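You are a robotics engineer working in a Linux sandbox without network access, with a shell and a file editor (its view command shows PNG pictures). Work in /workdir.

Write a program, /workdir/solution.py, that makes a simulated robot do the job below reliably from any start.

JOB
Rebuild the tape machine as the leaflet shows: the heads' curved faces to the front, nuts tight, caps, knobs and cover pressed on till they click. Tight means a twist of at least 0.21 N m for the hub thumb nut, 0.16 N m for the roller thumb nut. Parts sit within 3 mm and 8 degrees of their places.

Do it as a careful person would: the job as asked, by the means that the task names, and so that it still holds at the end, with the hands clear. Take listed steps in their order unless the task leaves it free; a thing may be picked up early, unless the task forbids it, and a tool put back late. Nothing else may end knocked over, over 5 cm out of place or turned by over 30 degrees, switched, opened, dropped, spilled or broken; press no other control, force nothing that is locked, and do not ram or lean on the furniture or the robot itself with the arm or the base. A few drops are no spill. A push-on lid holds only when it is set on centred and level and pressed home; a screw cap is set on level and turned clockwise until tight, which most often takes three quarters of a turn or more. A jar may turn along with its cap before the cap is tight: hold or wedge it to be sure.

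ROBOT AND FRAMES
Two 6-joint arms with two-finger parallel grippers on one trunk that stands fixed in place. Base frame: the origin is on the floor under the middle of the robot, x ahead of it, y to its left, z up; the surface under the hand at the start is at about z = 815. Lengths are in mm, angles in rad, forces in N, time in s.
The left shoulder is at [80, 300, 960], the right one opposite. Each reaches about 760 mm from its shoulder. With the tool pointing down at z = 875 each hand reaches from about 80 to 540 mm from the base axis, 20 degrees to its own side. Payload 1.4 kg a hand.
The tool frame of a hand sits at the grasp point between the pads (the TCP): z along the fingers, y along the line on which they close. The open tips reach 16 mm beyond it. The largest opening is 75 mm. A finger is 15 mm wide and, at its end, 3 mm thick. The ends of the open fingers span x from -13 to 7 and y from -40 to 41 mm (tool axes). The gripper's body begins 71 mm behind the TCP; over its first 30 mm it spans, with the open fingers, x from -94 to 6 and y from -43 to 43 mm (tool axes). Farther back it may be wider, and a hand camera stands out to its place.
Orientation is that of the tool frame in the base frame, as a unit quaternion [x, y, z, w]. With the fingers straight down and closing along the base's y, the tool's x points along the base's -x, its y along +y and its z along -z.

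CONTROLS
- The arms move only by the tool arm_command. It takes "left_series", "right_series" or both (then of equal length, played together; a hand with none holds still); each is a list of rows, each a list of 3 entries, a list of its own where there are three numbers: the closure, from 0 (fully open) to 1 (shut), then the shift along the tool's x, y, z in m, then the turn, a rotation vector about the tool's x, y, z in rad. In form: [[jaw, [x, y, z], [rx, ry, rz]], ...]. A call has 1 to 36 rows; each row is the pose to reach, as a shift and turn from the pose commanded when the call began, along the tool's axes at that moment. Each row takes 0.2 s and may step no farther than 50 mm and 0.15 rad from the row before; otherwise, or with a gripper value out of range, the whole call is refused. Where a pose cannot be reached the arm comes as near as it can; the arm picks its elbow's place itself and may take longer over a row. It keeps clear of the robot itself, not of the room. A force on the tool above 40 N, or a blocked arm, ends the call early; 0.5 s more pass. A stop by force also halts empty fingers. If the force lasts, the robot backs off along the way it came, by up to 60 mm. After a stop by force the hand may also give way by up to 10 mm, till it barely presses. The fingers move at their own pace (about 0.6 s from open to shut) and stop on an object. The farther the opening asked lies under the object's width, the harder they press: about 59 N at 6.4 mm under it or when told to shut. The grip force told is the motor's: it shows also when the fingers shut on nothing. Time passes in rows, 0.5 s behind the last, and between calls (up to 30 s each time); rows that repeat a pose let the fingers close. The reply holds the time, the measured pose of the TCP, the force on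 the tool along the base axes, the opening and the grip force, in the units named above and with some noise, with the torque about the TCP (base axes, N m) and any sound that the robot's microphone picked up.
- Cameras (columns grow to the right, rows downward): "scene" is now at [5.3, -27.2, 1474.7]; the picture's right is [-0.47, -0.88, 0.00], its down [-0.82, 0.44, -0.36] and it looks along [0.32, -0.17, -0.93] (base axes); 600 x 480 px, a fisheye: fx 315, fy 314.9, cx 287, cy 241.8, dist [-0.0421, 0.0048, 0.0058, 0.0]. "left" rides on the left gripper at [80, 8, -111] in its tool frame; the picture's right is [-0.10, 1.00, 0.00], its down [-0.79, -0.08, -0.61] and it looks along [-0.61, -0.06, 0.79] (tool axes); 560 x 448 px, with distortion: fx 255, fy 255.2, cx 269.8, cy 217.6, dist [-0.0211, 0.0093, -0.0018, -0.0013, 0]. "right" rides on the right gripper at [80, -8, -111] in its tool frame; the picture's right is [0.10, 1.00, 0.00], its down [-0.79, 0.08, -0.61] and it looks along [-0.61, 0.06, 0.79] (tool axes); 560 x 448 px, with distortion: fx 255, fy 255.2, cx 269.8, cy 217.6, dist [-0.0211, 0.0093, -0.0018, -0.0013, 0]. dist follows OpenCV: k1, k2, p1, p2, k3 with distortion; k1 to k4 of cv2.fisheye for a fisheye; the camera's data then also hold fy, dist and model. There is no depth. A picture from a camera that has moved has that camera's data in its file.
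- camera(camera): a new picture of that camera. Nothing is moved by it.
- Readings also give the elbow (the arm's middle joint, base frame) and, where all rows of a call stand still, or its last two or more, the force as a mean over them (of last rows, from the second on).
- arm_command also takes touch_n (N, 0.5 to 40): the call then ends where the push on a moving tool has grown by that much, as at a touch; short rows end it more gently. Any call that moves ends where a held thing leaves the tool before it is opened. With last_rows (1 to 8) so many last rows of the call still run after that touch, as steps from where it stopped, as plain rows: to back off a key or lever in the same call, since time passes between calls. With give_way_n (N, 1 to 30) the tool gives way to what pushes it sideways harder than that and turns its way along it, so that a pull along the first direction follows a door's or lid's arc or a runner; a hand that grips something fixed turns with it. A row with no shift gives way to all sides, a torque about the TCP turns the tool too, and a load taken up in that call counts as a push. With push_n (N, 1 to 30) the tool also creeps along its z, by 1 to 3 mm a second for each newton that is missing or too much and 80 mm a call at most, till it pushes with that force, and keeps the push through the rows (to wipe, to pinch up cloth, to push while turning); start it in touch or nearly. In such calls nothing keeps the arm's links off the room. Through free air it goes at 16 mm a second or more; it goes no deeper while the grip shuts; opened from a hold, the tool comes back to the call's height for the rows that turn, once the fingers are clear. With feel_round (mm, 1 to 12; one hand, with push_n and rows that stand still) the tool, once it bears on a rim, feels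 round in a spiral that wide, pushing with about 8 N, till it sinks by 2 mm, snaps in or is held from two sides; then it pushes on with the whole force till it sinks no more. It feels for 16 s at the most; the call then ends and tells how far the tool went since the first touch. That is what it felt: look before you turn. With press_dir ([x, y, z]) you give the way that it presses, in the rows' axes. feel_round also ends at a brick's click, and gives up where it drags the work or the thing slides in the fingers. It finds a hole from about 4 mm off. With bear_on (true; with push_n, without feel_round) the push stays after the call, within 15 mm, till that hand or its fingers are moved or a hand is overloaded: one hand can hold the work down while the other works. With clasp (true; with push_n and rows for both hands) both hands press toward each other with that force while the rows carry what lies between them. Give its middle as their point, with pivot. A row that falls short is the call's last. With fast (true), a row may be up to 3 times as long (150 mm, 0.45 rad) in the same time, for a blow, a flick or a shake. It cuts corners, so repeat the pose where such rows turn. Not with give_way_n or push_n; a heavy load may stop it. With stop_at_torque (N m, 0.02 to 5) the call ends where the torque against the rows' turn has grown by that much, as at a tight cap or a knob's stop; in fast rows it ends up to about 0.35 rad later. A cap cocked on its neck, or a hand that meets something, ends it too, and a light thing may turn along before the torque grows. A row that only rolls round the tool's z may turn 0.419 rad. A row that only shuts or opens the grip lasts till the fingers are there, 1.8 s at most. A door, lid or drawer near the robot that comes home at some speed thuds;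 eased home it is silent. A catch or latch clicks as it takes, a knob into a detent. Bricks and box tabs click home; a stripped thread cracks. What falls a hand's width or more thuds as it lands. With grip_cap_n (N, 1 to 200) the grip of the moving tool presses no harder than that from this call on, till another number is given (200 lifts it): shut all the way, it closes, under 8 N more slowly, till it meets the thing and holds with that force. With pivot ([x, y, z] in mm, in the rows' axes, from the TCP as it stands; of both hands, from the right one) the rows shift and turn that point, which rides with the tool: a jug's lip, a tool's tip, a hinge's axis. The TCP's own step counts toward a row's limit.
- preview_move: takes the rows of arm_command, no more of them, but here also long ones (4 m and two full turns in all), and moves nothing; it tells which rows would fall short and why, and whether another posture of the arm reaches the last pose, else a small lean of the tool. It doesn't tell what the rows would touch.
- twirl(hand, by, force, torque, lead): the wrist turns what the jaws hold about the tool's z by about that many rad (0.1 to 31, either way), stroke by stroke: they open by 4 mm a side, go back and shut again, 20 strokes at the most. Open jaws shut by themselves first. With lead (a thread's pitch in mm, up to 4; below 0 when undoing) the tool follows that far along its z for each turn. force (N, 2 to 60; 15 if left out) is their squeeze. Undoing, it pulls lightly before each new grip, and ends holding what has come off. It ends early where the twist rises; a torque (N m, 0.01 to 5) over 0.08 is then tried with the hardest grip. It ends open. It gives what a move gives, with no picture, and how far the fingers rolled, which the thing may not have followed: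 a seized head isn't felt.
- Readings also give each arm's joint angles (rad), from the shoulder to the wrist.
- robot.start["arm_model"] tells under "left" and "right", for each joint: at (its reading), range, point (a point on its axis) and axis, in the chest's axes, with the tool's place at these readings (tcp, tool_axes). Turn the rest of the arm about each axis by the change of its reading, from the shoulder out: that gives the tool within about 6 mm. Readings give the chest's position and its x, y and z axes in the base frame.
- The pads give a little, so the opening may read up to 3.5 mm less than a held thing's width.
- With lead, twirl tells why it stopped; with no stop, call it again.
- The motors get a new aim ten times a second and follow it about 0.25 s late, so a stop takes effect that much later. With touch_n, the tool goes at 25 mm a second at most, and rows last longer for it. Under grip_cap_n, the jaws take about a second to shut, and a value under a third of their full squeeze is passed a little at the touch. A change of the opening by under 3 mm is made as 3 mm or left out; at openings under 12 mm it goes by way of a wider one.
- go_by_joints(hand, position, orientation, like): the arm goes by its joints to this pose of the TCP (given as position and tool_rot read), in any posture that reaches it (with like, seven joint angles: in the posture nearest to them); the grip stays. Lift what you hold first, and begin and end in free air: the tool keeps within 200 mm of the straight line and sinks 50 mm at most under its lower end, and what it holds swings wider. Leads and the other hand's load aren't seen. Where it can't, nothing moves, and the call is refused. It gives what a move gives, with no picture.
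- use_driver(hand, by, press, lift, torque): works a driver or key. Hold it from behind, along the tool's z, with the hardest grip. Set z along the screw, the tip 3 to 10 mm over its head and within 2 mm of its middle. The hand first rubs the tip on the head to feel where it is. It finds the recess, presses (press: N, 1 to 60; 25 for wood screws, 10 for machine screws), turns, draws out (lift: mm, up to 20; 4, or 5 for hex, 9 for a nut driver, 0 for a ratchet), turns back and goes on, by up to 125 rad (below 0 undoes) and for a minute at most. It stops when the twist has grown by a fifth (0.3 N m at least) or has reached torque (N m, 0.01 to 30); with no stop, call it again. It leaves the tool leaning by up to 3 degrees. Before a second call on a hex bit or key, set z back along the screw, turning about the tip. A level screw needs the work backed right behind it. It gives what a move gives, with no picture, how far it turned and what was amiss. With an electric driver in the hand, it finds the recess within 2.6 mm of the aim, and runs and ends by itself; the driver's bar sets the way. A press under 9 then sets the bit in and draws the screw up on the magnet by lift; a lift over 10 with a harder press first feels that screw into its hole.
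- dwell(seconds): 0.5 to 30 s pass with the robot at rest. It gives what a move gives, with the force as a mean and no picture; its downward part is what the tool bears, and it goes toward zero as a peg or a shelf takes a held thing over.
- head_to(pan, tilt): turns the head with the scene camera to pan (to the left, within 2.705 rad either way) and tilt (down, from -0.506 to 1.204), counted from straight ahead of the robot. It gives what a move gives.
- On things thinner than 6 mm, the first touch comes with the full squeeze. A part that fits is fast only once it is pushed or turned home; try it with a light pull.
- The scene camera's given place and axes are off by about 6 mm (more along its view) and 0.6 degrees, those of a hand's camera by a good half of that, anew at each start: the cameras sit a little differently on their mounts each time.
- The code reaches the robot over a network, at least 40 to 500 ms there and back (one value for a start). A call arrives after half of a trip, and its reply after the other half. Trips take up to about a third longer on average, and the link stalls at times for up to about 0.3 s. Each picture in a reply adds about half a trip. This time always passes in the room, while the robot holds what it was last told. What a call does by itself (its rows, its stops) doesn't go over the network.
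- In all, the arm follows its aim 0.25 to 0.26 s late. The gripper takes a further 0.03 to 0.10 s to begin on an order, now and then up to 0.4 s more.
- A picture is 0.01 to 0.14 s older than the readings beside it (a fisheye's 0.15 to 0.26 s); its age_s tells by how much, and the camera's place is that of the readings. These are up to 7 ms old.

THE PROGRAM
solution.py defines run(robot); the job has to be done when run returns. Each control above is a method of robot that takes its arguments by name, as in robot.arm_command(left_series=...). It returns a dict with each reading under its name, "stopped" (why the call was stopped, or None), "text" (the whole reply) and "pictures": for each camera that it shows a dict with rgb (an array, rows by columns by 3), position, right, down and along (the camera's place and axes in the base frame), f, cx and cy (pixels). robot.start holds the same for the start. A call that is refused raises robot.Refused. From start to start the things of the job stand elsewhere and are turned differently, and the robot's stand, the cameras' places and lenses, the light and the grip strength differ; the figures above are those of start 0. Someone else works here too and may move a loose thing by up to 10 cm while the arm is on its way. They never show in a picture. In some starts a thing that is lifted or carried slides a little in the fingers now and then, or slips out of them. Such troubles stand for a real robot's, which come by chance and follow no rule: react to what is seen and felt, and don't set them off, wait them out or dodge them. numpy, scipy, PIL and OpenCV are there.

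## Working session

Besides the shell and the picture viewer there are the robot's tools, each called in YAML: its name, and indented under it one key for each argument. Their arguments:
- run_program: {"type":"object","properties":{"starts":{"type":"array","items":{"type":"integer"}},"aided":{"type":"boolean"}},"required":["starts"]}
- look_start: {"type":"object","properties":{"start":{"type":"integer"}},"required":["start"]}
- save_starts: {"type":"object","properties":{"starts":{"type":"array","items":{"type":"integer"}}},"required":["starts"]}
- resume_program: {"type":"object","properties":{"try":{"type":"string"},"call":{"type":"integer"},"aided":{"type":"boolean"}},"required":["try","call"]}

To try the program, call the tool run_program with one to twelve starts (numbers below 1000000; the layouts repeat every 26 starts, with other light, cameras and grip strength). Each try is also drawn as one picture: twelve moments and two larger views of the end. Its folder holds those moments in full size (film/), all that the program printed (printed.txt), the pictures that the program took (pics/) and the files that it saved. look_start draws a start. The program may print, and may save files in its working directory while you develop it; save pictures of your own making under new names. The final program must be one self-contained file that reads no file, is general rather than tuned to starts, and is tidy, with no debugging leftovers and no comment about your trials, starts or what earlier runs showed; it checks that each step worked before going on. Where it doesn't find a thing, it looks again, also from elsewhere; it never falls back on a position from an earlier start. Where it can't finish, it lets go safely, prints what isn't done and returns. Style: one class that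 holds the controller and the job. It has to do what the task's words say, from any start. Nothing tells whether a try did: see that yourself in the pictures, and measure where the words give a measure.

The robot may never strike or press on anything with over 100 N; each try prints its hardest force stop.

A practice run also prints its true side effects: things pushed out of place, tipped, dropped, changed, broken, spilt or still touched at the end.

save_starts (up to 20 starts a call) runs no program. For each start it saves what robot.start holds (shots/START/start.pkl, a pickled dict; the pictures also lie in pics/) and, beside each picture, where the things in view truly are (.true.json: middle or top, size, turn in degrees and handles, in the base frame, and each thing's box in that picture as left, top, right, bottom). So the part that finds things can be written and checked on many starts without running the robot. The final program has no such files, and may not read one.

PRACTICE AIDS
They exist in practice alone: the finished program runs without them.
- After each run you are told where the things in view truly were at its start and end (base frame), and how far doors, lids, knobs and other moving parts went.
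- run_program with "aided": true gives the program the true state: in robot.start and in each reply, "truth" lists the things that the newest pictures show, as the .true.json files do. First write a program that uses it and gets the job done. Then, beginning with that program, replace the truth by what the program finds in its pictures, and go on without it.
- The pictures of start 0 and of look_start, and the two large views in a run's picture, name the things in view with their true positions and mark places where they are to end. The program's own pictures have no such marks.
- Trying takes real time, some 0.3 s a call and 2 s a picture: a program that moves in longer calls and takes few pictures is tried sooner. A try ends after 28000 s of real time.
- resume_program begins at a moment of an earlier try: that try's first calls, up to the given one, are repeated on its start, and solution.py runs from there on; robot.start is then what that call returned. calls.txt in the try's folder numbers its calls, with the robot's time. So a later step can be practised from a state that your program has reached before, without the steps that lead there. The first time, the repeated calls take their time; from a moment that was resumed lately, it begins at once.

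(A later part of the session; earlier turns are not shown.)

View /workdir/dev/m_a.png

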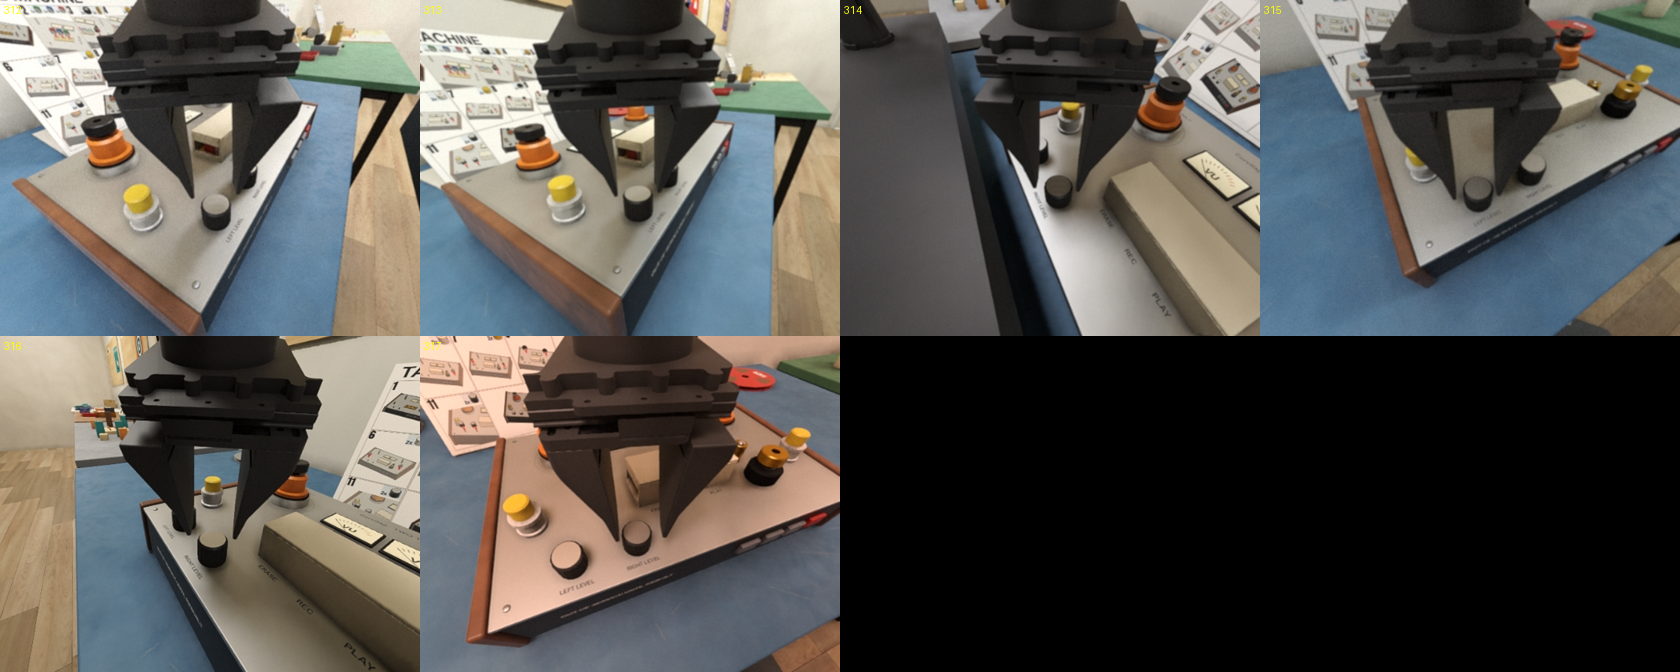

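View /workdir/dev/m_b.png

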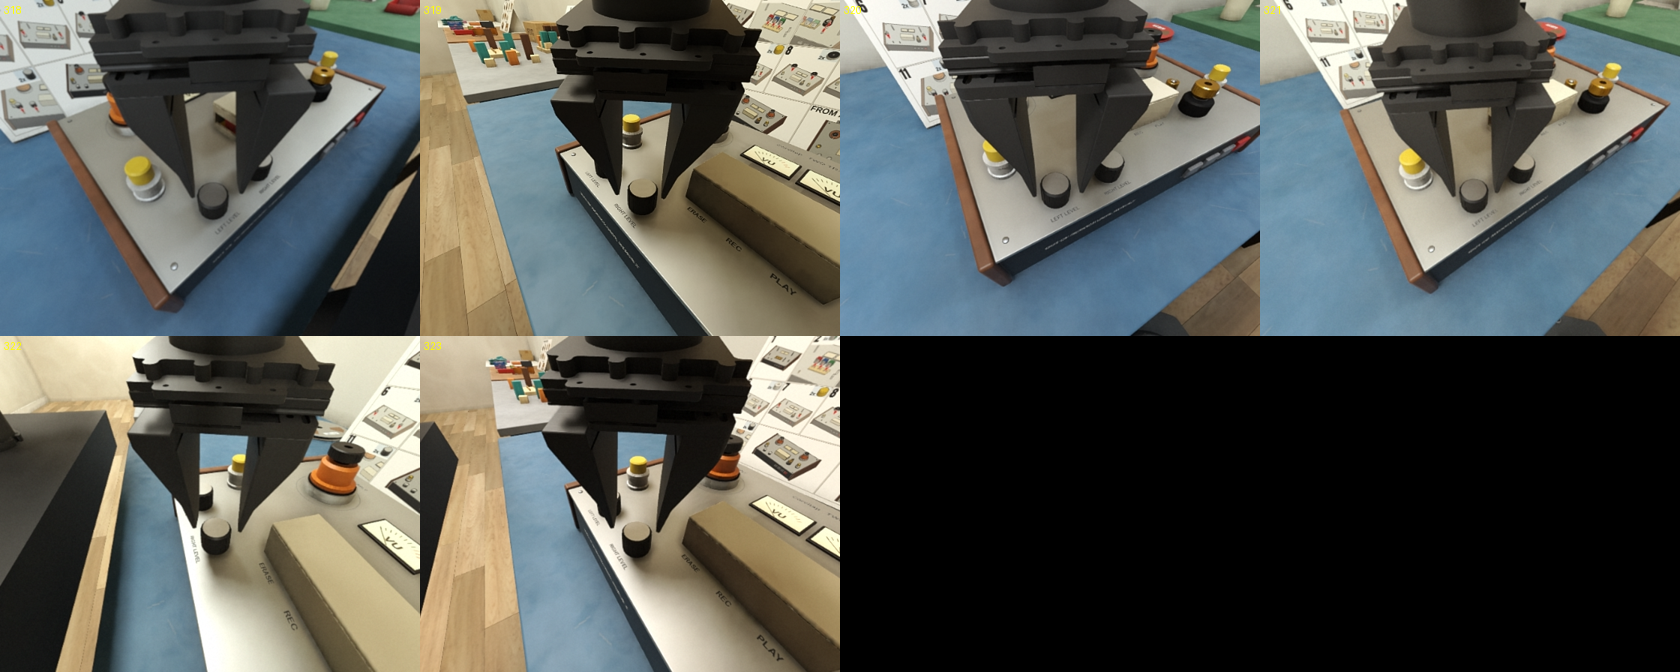

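```bash
cd /workdir/dev
grep -l "no hand could" ../runs/03[4-9]_*/printed.txt ../runs/041_*/printed.txt | head -20; cat src/75_rake.py
```

```text
../runs/038_start311/printed.txt
../runs/041_start317/printed.txt
../runs/041_start318/printed.txt
../runs/041_start322/printed.txt

    # ------------------------------------------------------------------------------------------------- awkward parts
    # Some parts stand where no hand can grip them: far behind the deck, or in the gap before it.  They are pushed into
    # the open with the head cover, held by one end, before anything is fitted.

    def awkwardness(self, kind, places):
        """How far places on the table are from the open ground beside the deck, where a hand has room and reach.

        Behind the deck, a part gains nothing by going along it till it stands far enough out to pass the tabs.
        """
        x, y = places[:, 0], np.abs(places[:, 1])
        too_close = (x > DECK_HALF[0]) * np.maximum(146 + kind.radius - x, 0)
        penned = (too_close > 4) & (y < 145)
        return (np.maximum(DECK_HALF[1] + 75 - y * ~penned, 0) + 2 * np.maximum(self.reaches(places).min(0) - 630, 0)
                + np.maximum(220 - carried(self.deck, places)[:, 0], 0) + 6 * too_close * np.clip((DECK_HALF[1] + 20 - y) / 15, 0, 1))

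    def by_shelf(self, part):
        return bool(distances(part.pose[None, :3, 3] * (1, 1, 0), [self.shelf])[0] < 15)

    def rake_holds(self, narrow):
        """Each hand with each hold that it could have on the rake, and what a push is worth after getting that hold."""
        options = [(arm, inverse(arm.load.in_hand), 1.0) for arm in self.arms.values() if arm.load]
        holds_ = [rake_hold(pitch) for pitch in RAKE_PITCHES] + [rake_hold(-1.25, (0, 44, 27))] * narrow
        return options + [(arm, hold, 0.7 if arm.load else 0.6 if hold is holds_[0] else 0.45) for arm in self.arms.values() for hold in holds_]

    def best_push(self, part):
        """The straight push with the head cover that helps a part most, or None.

        Close by the robot's shelf there is little room: the cover is held by its corner, and may brush along the shelf.
        """
        kind, cover, best = part.kind, self.loose_parts(COVER)[0], Record(score=0.0, arm=None)
        solids = [solid for solid in self.solids(without=part) if solid not in part_solids(cover.kind, cover.pose)]
        narrow, (x, y) = self.by_shelf(part), part.pose[:2, 3]
        if x > DECK_HALF[0] and abs(y) < DECK_HALF[1]:
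            part.pose = pose((max(DECK_HALF[0] + (kind.box or [kind.radius])[0] + 0.5 - x, 0), 0, 0)) @ part.pose
        solids[solids.index(self.shelf)] = np.subtract(self.shelf, (0, 0, 0, 4 * narrow, 0, 0, 0, 0))
        stances, costs = rake_stances(kind)
        if narrow:
            stances, costs = map(np.concatenate, zip((stances, costs), rake_stances(kind, np.zeros(1), np.arange(-19, 20), -2.5)))
        lengths = np.arange(0, 301, 15.0)
        for turn in about(2, HEADINGS):
            way = turn[:, 0]
            places = part.pose[:3, 3] + np.outer(lengths, way)
            gaps = distances(places + 2 * UP, [solid for solid in solids if solid[7] > TABLE], 60) - (kind.box or [kind.radius])[0]
            free = (gaps > min(gaps[0], 6) - 1.5) & self.on_table(places, 25)
            gains = self.awkwardness(kind, places[:1]) - self.awkwardness(kind, places) - 0.2 * lengths
            gains = gains[:np.argmin(np.r_[True, free[1:], False])]
            moves = [(0, height * UP) for height in (0, 30, 60 + 20 * narrow)]
            moves += [(i, way * (lengths[i] + RAKE_LEAD)) for i in range(1, len(gains))]
            for arm, hold, worth in self.rake_holds(narrow):
                load = carried(inverse(hold), part_hull(COVER))
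                starts = pose(places[0] - way * (kind.radius + RAKE_LEAD), turn) @ stances @ hold
                alive, least = np.flatnonzero(worth * gains.max() / (1 + 0.12 * costs) > best.score), np.full(len(starts), 7.0)
                for i, move in moves:
                    angles = angles_for(arm, pose(move) @ starts[alive])
                    angles, alive = (a[joint_room(arm, angles) > 0.02] for a in (angles, alive))
                    if len(alive):
                        near = solids + part_solids(kind, part.pose) * (i == 0)
                        least[alive] = np.minimum(least[alive], self.clearance(arm, angles, RAKE_WIDTH, near, load, 7))
                        alive = alive[least[alive] > 1 - 3 * narrow]
                    if not len(alive):
                        break
                    scores = worth * (gains[i] - 8) / (1 + 0.12 * costs[alive] + 0.03 * (7 - least[alive]) ** 2)
                    if scores.max() > best.score:
                        j = alive[np.argmax(scores)]
                        best = Record(score=scores.max(), arm=arm, hold=hold, ready=worth == 1, way=way, length=min(lengths[i], 135),
                                      frame=starts[j] @ inverse(hold), gap=least[j], narrow=narrow, rise=80 if narrow else 30)
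        return best if best.arm else None

    def rake_costs(self, arm, frames, solids, pitch=RAKE_PITCHES[0]):
        """What it costs a hand to take the cover, lying at each of some poses, by the one end and by the other."""
        tools = (frames[:, None] @ pose(axes=about(2, [0, np.pi])) @ rake_hold(pitch)).reshape(-1, 4, 4)
        return self.rate(arm, tools, np.tile(35 * UP, (len(tools), 1)), RAKE_WIDTH + 14, solids).reshape(-1, 2)

    def take_rake(self, arm):
        """Make one move toward having the head cover in a hand, held by its end."""
        cover = self.loose_parts(COVER)[0]
        if cover.in_hand is not None:
            self.stow(self.holder(), raker=arm)
            return
        if cover.kind is not COVER or self.in_doubt(cover):
            self.advance(cover, pose(SEATS[COVER.name][0]))
            return
        costs = self.rake_costs(arm, cover.pose[None], self.solids(without=cover))[0]
        say('== rake',arm.hand,self.robot.t,len(self.robot.log),cover.pose[:3,3].round(),costs.min()) #DBG
        if costs.min() > 9 + 4 * cover.moves:
            self.set_aside(cover, raker=arm)
            return
        cover.pose = cover.pose @ pose(axes=about(2, np.pi * np.argmin(costs)))
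        pick = Record(arm=arm, hold=rake_hold(RAKE_PITCHES[0]), out=35 * UP, width=RAKE_WIDTH, opening=RAKE_WIDTH + 14,
                      blind=False, shift=0, square=True)
        if self.approach(cover, pick):
            self.pick_up(cover, pick)

    def sidestep(self, arm, start, misses):
        """After the rake has come down on top of something, it is let down a little aside, where there is most room."""
        starts = pose(3 * NEIGHBOURS[1:]) @ start
        angles = angles_for(arm, starts)
        gaps = self.clearance(arm, angles, RAKE_WIDTH, self.solids(), self.load_points(arm)) - 100 * (joint_room(arm, angles) < 0.005)
        return starts[np.argsort(-gaps)[(misses - 1) % 5]] if misses else start

    def lower_rake(self, arm, start, push):
        """Let the rake down, and return the tool's pose there, or None where it meets something on the way.

        In the narrows it is first laid lightly against the shelf, which then guides it past the deck.
        """
        if push.narrow:
            ahead = self.deck[0, :3]
            gap = distances(carried(start @ arm.load.in_hand, part_hull(COVER)), [self.shelf]).min()
            self.settle(arm, pose((8 - gap) * ahead + push.rise * UP) @ start, 1.5)
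            self.shift(arm, pose((-5 - gap) * ahead + push.rise * UP) @ start, 6)
            say('  against',gap.round(1),(self.tool(arm)-start)[:3,3],arm.force) #DBG
            start = pose(ahead * ((self.tool(arm) - start)[:3, 3] @ ahead)) @ start
        else:
            self.settle(arm, raised(start, push.rise), 1.5)
        for height in np.linspace(push.rise, 0, 1 + push.rise // 26)[1:]:
            self.shift(arm, raised(start, height), 10)
            say('  lowered',round(height),(raised(start,height)-self.tool(arm))[:3,3],arm.force) #DBG
            if self.distance_to(arm, raised(start, height)) > 12:
                return None
        if self.distance_to(arm, start) > 4:
            self.shift(arm, start, 10)
        return start if self.distance_to(arm, start) < 7 else None

    def push_part(self, part, push):
        """Let the rake down behind a part, push that along the table, and look where it has got to."""
        arm, cover, planned, off_shelf = push.arm, push.arm.load, part.pose, pose(10 * push.narrow * self.deck[0, :3])
        self.use(arm)
        self.travel(arm, off_shelf @ raised(push.frame @ push.hold, push.rise + 5))
        view = self.look(arm)
        self.check_hold(view)
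        self.observe(view)
        start = pose((part.pose - planned)[:3, 3]) @ push.frame @ inverse(cover.in_hand)
        if part not in self.parts or np.linalg.norm((start - push.frame @ push.hold)[:3, 3]) > 4 + push.gap + 3 * push.narrow:
            return
        start = self.lower_rake(arm, self.sidestep(arm, start, part.misses), push)
        lowered = start is not None
        part.misses = 0 if lowered else part.misses + 1
        for length in np.linspace(0, push.length + RAKE_LEAD, 2 + int(push.length / 40)) if lowered else ():
            self.shift(arm, pose(push.way * length) @ start, 10)
            part.pose = pose(push.way * max((self.tool(arm) - start)[:3, 3] @ push.way - RAKE_LEAD, 0)) @ planned
            say('  pushed',round(length),(pose(push.way*length)@start-self.tool(arm))[:3,3],arm.force) #DBG
            if self.distance_to(arm, pose(push.way * length) @ start) > 14:
                break
        self.move_straight(arm, pose(12 * UP - 5 * lowered * push.way) @ self.relaxed(arm), 10, wait=False)
        if push.narrow:
            self.move_straight(arm, raised(self.aimed(arm), push.rise * lowered + 1), 15, wait=False)
            self.move_straight(arm, off_shelf @ self.aimed(arm), 10, wait=False)
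        part.sharpness = 0.0
        view = self.look_at(part, arm)
        self.measure_held(view, cover)
        self.observe(view)
        say('  now',part in self.parts,part.kind.name,part.pose[:2,3].round(),self.check(part)) #DBG
        if not lowered:
            raise Trouble(f"the head cover did not come down behind the {part.kind.name}")
        if np.linalg.norm((part.pose - planned)[:3, 3]) > 25:
            part.failures = 0

    def set_aside(self, part, **options):
        """Move a part to a waiting place."""
        picks = self.picks(part.kind, part.pose, self.solids(without=part))
        plan = self.relay_move(part, picks, pose(SEATS[part.kind.name][0]), **options)
        say('== aside',part.kind.name,self.robot.t,len(self.robot.log),part.pose[:2,3].round(),plan.pick and (plan.pick.arm.hand,round(plan.pick.cost,1),round(plan.cost,1),plan.frame[:3,3])) #DBG
        if plan.pick is None:
            self.mistrust(part)
            raise Trouble(f"no hand can take hold of the {part.kind.name}")
        if self.approach(part, plan.pick):
            self.pick_up(part, plan.pick)
            self.put_down(plan.pick.arm, plan.frame)

    def neighbours(self, part, reach):
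        """The other loose parts within some reach of a part, the nearest first."""
        def gap(other):
            return np.linalg.norm((other.pose - part.pose)[:3, 3])

        return sorted((other for other in self.parts if other is not part and other.in_hand is None and other.seat is None
                       and gap(other) < reach), key=gap)

    def make_room(self, part):
        """Set aside the nearest of a part's neighbours that is easily gripped.  Returns whether there is one."""
        for other in self.neighbours(part, 135):
            if self.picks(other.kind, other.pose, self.solids(without=other), 14):
                if self.holder():
                    self.stow(self.holder(), panel=False)
                self.set_aside(other, panel=False, keep_free=[cylinder(*part.pose[:2, 3], 170, TABLE, TABLE + 10)])
                return True
        return False

    def bring_out(self, part):
        """Make one move toward having an awkward part in the open."""
        holder = self.holder()
        if self.in_doubt(part):
            self.examine(part)
            return
        if part.sharpness < 0.6:
            view = self.look_at(part)
            if part in self.observe(view) and view.located:
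                self.measure(view, part, 4.0)
            part.sharpness = max(part.sharpness, 0.6)
            return
        if not holder and part.failures < 2 and self.picks(part.kind, part.pose, self.solids(without=part), 14):
            self.set_aside(part, panel=False)
            return
        if not holder and not part.failures and self.by_shelf(part) and self.make_room(part):
            return
        if self.wanted(COVER) and not self.loose_parts(COVER):
            self.take_stock(COVER)
        push = part.kind.upright is not COVER and self.loose_parts(COVER) and self.best_push(part)
        say('== push',part.kind.name,self.robot.t,len(self.robot.log),part.pose[:2,3].round(),push and (push.arm.hand,pitch_of(push.hold).round(2),push.ready,push.way[:2],push.length,round(push.score),push.gap.round(1),push.frame[:3,1].round(2))) #DBG
        if push and push.ready:
            self.push_part(part, push)
        elif push and push.arm is holder:
            self.regrip(holder, -1, [pitch_of(push.hold) + QUARTER], list(carried(push.hold, PAD[None])[0]))
        elif push:
            self.take_rake(push.arm)
        else:
            part.failures += 1
            for other in self.neighbours(part, 80):
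                self.mistrust(other)
            if part.failures > 1:
                self.make_room(part)

    def clear_awkward_parts(self):
        """Bring every part that no hand could take well at its turn into the open."""
        for _ in range(60):
            parts = [part for kind in KINDS.values() for part in self.loose_parts(kind)[:self.wanted(kind)]
                     if not part.handy and part.in_hand is None and part.seat is None and part.failures < 7]
            for part in parts:
                part.handy = bool(self.picks(part.kind, part.pose, self.solids_at_turn(part), HANDY_COST))
            part = min((part for part in parts if not part.handy), key=lambda part: part.failures, default=None)
            try:
                if part:
                    self.bring_out(part)
                elif any(len(self.loose_parts(kind)) < self.wanted(kind) for kind in KINDS.values()):
                    self.take_stock(*KINDS.values())
                else:
                    break
            except MISHAPS as trouble:
                say('  TROUBLE',self.robot.t,trouble if isinstance(trouble,Trouble) else traceback.format_exc()) #DBG
                if not part:
                    break
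                part.failures += 1
                self.recover(trouble, keep=COVER)
        self.recover(None, panel=False)
```

View /workdir/runs/041_start317/film.png

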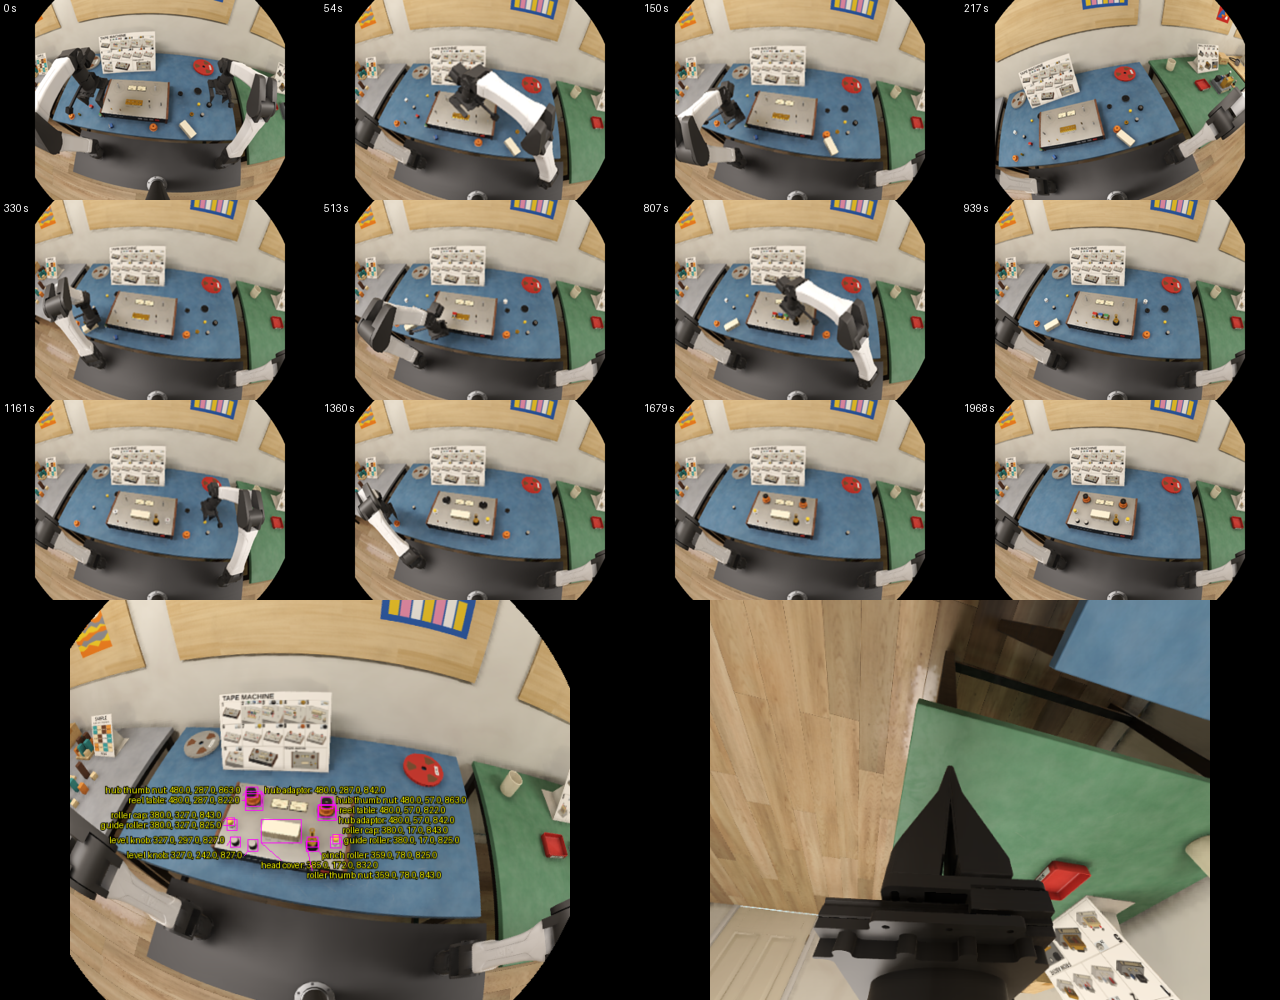

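```bash
cd /workdir/dev; cat src/60_plan.py
```

```text
    # ------------------------------------------------------------------------------------------------------ planning

    def solids(self, without=None, fixed=True):
        return self.fixtures * fixed + [solid for part in self.parts if part is not without and part.in_hand is None
                                        for solid in part_solids(part.kind, part.pose)]

    def solids_at_turn(self, part):
        """The solids as they will stand when the leaflet comes to a part."""
        names = list(SEATS)
        turn = names.index(part.kind.name)
        return (self.fixtures + [solid for name in names[:turn] for seat in SEATS[name] for solid in part_solids(KINDS[name], pose(seat))]
                + [solid for other in self.parts if other is not part and other.in_hand is None and names.index(other.kind.name) >= turn
                   for solid in part_solids(other.kind, other.pose)])

    def reaches(self, places):
        """How far places are from each arm's foot, on the level."""
        return np.array([np.linalg.norm((places - carried(arm.base, arm.foot[None]))[:, :2], axis=1) for arm in self.arms.values()])

    def walls(self):
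        return [solid for solid in self.fixtures if solid[7] > TABLE + 30 and solid[4] > 100]

    @staticmethod
    def clearance(arm, angles, opening, solids, load=None, most=12.0):
        """How near the arm, the hand and points that it carries come to any solid.  Fingertips may go nearer to tops."""
        tools = true_tool(arm, angles)
        fingers = FINGER_POINTS[:, :3] + vectors(0, np.multiply.outer(opening, FINGER_POINTS[:, 3] / 2), 0)
        points = carried(tools, fingers) + np.outer(FINGER_POINTS[:, 2] > -1, 3 * UP)
        if load is not None:
            points = np.concatenate([points, carried(tools, load) + 3 * UP], -2)
        joints = carried(arm.base, arm_frames(arm, angles)[1])
        links = np.einsum("lj,njk->nlk", [[0, 1, 0, 0], [0, .6, .4, 0], [0, .3, .7, 0], [0, 0, 1, 0], [0, 0, 0, 1]], joints)
        gaps = distances(np.concatenate([carried(tools, HAND_BALLS[:, :3]), links], -2), solids, most + 45)
        return np.min([distances(points, solids, most).min(-1), (gaps - np.r_[HAND_BALLS[:, 3], [45] * 5]).min(-1),
                       body_room(arm, angles) - 1], 0)

    def rate(self, arm, tools, outs, openings, solids, limits=np.inf):
        """The cost of having the tool at poses and of leaving them by the ways out; endless where it is over the limits."""
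        angles, away = angles_for(arm, tools), angles_for(arm, pose(outs) @ tools)
        room = np.minimum(joint_room(arm, angles), joint_room(arm, away))
        costs = (np.maximum(0.3 - room, 0) / 0.13) ** 2 + 2 * (1 + tools[:, 2, 2]) + 0.15 * angles[:, 5] ** 2
        open_ = np.flatnonzero((room > 0.03) & (costs < limits))
        gaps, openings = np.zeros(len(tools)), np.broadcast_to(openings, len(tools))
        gaps[open_] = 12
        for share in (0.0, 1.0, 0.3, 0.6):
            if len(open_):
                way = angles[open_] + share * (away - angles)[open_]
                gaps[open_] = np.minimum(gaps[open_], self.clearance(arm, way, openings[open_], solids))
                open_ = open_[gaps[open_] > LEAST_GAP]
        return np.where(gaps > LEAST_GAP, costs + (np.maximum(7 - gaps, 0) / 2.2) ** 2, np.inf)

    def picks(self, kind, frame, solids, most=1e3, styles=STYLES):
        """The best grips on a standing part, one for each hand and way of holding it."""
        heading, pitch = (a.ravel() for a in np.meshgrid(HEADINGS, PITCHES))
        sides = np.round(heading / (np.pi / 2), 2) % 4 * bool(kind.box)
        middle, best = frame[:3, 3] + kind.height / 2 * UP, {}
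        for style in styles:
            limit = min([pick.cost + RELAY_COST for pick in best.values()] + [most])
            if style.cost > limit - 3:
                break
            tools, outs, widths, firm = holds(kind, heading, pitch, style)
            openings = widths + style.spare + 3 * (sides % 1 > 0)
            extra = np.where(firm & (openings <= FULL_OPENING), style.cost + 3 * (sides % 1 > 0), np.inf)
            tools_there, outs = frame @ tools, outs @ frame[:3, :3].T
            for arm in self.arms.values():
                blind = ~unblocked(middle, (tools_there @ arm.mount)[:, :3, 3] + outs, self.walls())
                costs = self.rate(arm, tools_there, outs, openings, solids, limit - extra) + extra + 2 * blind
                for i in np.flatnonzero(costs < limit):
                    key = (arm.hand, sides[i], pitch[i], style.lean, style.shift, style.shallow)
                    if key not in best or costs[i] < best[key].cost:
                        best[key] = Record(arm=arm, cost=costs[i], hold=tools[i], out=outs[i], width=widths[i], blind=blind[i],
                                           opening=openings[i], shift=style.shift, weak=style.shallow or abs(style.shift) == 1,
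                                           square=sides[i] % 1 == 0 and style.lean == 0)
        return sorted(best.values(), key=lambda pick: pick.cost)

    def best_put(self, arm, hold, width, frames, rise, solids, extra=0.0):
        """Of a part's possible poses, the one that a hand with this hold sets it in best."""
        costs = self.rate(arm, frames @ hold, np.tile(rise * UP, (len(frames), 1)), width + 6, solids) + extra
        return Record(cost=costs.min(), frame=frames[np.argmin(costs)])

    def best_seating(self, arm, hold, width, kind, seat, solids):
        if kind is not kind.upright:
            return Record(cost=0 if abs((inverse(kind.attitude) @ hold)[2, 1]) < 0.1 else np.inf)
        yaws = {"head cover": [0, np.pi]}.get(kind.name, [0] if kind.box else HEADINGS)
        grazing = (max(0.0, pitch_of(hold) - 0.4) / 0.16) ** 2
        return self.best_put(arm, hold, width, seat @ pose(axes=about(2, yaws)), entry_height(seat) + 8, solids, grazing)

    def direct_move(self, picks, kind, seat, solids):
        """The cheapest of the grips that let a part be seated as it is held."""
        best = Record(cost=np.inf, pick=None, direct=True)
        for pick in picks:
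            if pick.square and pick.cost < best.cost:
                cost = pick.cost + 9 * pick.weak + self.best_seating(pick.arm, pick.hold, pick.width, kind, seat, solids).cost
                if cost < best.cost:
                    best = Record(cost=cost, pick=pick, direct=True)
        return best

    def free_spots(self, radius, solids, near, panel=True, count=12):
        """The best places on the table, and on the panel, to stand something of a radius on."""
        spots = np.vstack([plan_grid((-240, -440), (160, 441), 20, TABLE).reshape(-1, 3)]
                          + [plan_grid((-100, -170), (105, 171), 10, 0.0).reshape(-1, 3)] * panel)
        room = distances(spots + 2.5 * UP, [solid for solid in solids if solid[7] > 2 or TABLE < solid[7] < 0], 70)
        room = np.minimum(room, np.where(spots[:, 2] == 0, (DECK_HALF - (0, 12) - np.abs(spots[:, :2])).min(1) + 12,
                                         distances(spots + 5 * UP, self.fixtures[:1], 200) - 30)) - min(radius, 30)
        unseen = np.vstack([self.spots[~self.surveyed], 1e4 * UP])
        room[~self.on_table(spots, 80) | (spots[:, 2] < 0) & (cKDTree(unseen).query(spots)[0] < 40 + radius)] = 0
        reaches = self.reaches(spots)
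        costs = (np.maximum((reaches.max(0) if panel else reaches.min(0)) - 440, 0) / 40 + np.maximum(30 - room, 0) / 6
                 + (spots[:, 2] < 0) + np.linalg.norm(spots - near, axis=1) / 300)
        chosen = []
        for i in np.argsort(costs):
            if room[i] > 12 and len(chosen) < count and all(np.linalg.norm(spots[i] - other) > 280 / count ** 0.5 for other in chosen):
                chosen.append(spots[i])
        return np.reshape(chosen, (-1, 3))

    def waiting_places(self, part, seat, panel=True, raker=None, keep_free=()):
        """Poses from which a part is easily taken to its seat, or by a given hand as a rake, and what that costs."""
        kind, solids = part.kind, self.solids(without=part)
        spots = self.free_spots((kind.box or [kind.radius])[0] + 3, [*solids, *keep_free], seat[:3, 3], panel,
                                70 if kind.upright is COVER else 12)
        frames = pose(spots[:, None], about(2, HEADINGS[::2 if raker else 6] if kind.box else [0.0])).reshape(-1, 4, 4)
        hulls, low = carried(frames, part_hull(kind)), frames[:, 2, 3] < 0
        gaps = [distances(hulls + 2.5 * UP, [solid for solid in solids if solid[7] > level + 2]).min(1) for level in (TABLE, 0)]
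        frames = frames[np.where(low, gaps[0] > 8, (gaps[1] > 8) & (np.abs(hulls[..., :2]) < DECK_HALF - (0, 13)).all((1, 2)))]
        if not len(frames):
            raise Trouble(f"there is no room to stand the {kind.name}")
        if raker:
            plain = np.min([self.rake_costs(raker, frames, solids, pitch) for pitch in (0.0, 0.4)], (0, 2))
            far = 40 + self.reaches(frames[:, :3, 3])[HANDS.index(raker.hand)] / 10
            return frames, np.min([self.rake_costs(raker, frames, solids).min(1), 12 + plain, far], 0)
        onward = []
        for frame in frames:
            picks = self.picks(kind, frame, solids, styles=STYLES[:1])
            onward.append(min(self.direct_move(picks, kind, seat, solids).cost, 14 + picks[0].cost if picks else 30) + 0.5 * (frame[2, 3] < 0))
        turns = pose(axes=about(2, (0, 0.26, -0.26) if kind.box else HEADINGS[::2]))
        return (frames[:, None] @ turns).reshape(-1, 4, 4), np.repeat(onward, len(turns))

    def relay_move(self, part, picks, seat, **options):
        """The cheapest of the grips that let a part be stood in a waiting place."""
        best, solids = Record(cost=np.inf, pick=None, direct=False), self.solids(without=part)
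        frames, onward = self.waiting_places(part, seat, **options)
        for pick in picks[:20]:
            if pick.cost + onward.min() < best.cost:
                put = self.best_put(pick.arm, pick.hold, pick.width, frames, part.kind.height + 10, solids, onward)
                if pick.cost + put.cost < best.cost:
                    best = Record(cost=pick.cost + put.cost, pick=pick, direct=False, frame=put.frame)
        return best

    def plan_move(self, part, seat):
        """The grip for a part's next move: to its seat, or to a place from which it can be taken there better."""
        solids = self.solids(without=part)
        picks = self.picks(part.kind, part.pose, solids)
        plan, detour = self.direct_move(picks, part.kind, seat, solids), RELAY_COST * (1 + part.moves)
        if picks and picks[0].cost + detour + 2 < plan.cost:
            relay = self.relay_move(part, picks, seat)
            if relay.cost + detour < plan.cost:
                return relay
        return plan

    @staticmethod
    def climb(arm, path, height, gaps_at):
        """Lengthen a path of joint angles till the tool is at a height, each step as clear of things as can be."""
        for _ in range(50):
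            tool = true_tool(arm, path[-1])
            if tool[2, 3] >= height:
                break
            options = angles_for(arm, pose(CLIMB_STEPS[:, :3]) @ tool @ from_twist(CLIMB_STEPS * (0, 0, 0, 1, 1, 1)))
            scores = (CLIMB_STEPS[:, 2] - 25 * np.abs(CLIMB_STEPS[:, 3:]).sum(1)
                      - 100 * np.maximum(0.1 - joint_room(arm, options), 0))
            if np.argmax(scores) or gaps_at(options[:1])[0] < 10:
                scores += 2 * np.minimum(gaps_at(options), 10)
            path.append(options[np.argmax(scores)])

    def travel(self, arm, goal):
        """Take the tool to a pose through free air.  It comes from above, which leaves the joints the same lag each time."""
        solids, opening, load = self.solids(), max(arm.jaw, arm.opening), self.load_points(arm)

        def gaps_at(angles):
            return self.clearance(arm, np.asarray(angles), opening, solids, load, 22)

        up, down, best = [arm_angles(arm, arm.aim)], [angles_for(arm, goal)], (-np.inf, None, 0)
        self.climb(arm, down, goal[2, 3] + 12, gaps_at)
        for height in (-10, 50, 80, 105, 130, 160, 200, 250):
            for way in (up, down):
                self.climb(arm, way, height, gaps_at)
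            crossing = np.linspace(up[-1], down[-1], 40)
            places, gaps = true_tool(arm, crossing)[:, :3, 3], gaps_at(crossing)
            wanted = np.min([np.minimum(gaps[end] - 1 + 0.2 * np.linalg.norm((places - places[end])[:, :2], axis=1), 20)
                             for end in (0, -1)], 0)
            score = min((gaps - wanted).min(), 0) + 100 * min(gaps.min() - min(gaps[0], gaps[-1], 3), 0)
            if score > best[0]:
                best = (score, np.vstack([up, crossing, down[::-1]]), len(up))
            if score == 0:
                break
        _, path, risen = best
        gaps = gaps_at(path)
        if gaps[risen:].min() < min(gaps[0], gaps[-1], 1.5) - 1.5:
            raise Trouble("there is no free way for the hand")
        arm.offset, arm.fell_short = np.eye(4), False
        self.follow(arm, path, np.clip(2.2 * gaps, 10, 45))
        if arm.fell_short or np.linalg.norm((arm.aim - arm.reading)[:3, 3]) > 12:
            arm.aim = arm.told = arm.reading
            self.move_straight(arm, goal, 12)

    def use(self, arm):
        self.working = arm
        for other in self.arms.values():
            if other is not arm:
                self.park(other)

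    def park(self, arm):
        goal = self.parking_angles(arm)
        if np.abs(arm.angles - goal).max() > 0.1:
            self.travel(arm, true_tool(arm, goal))
```

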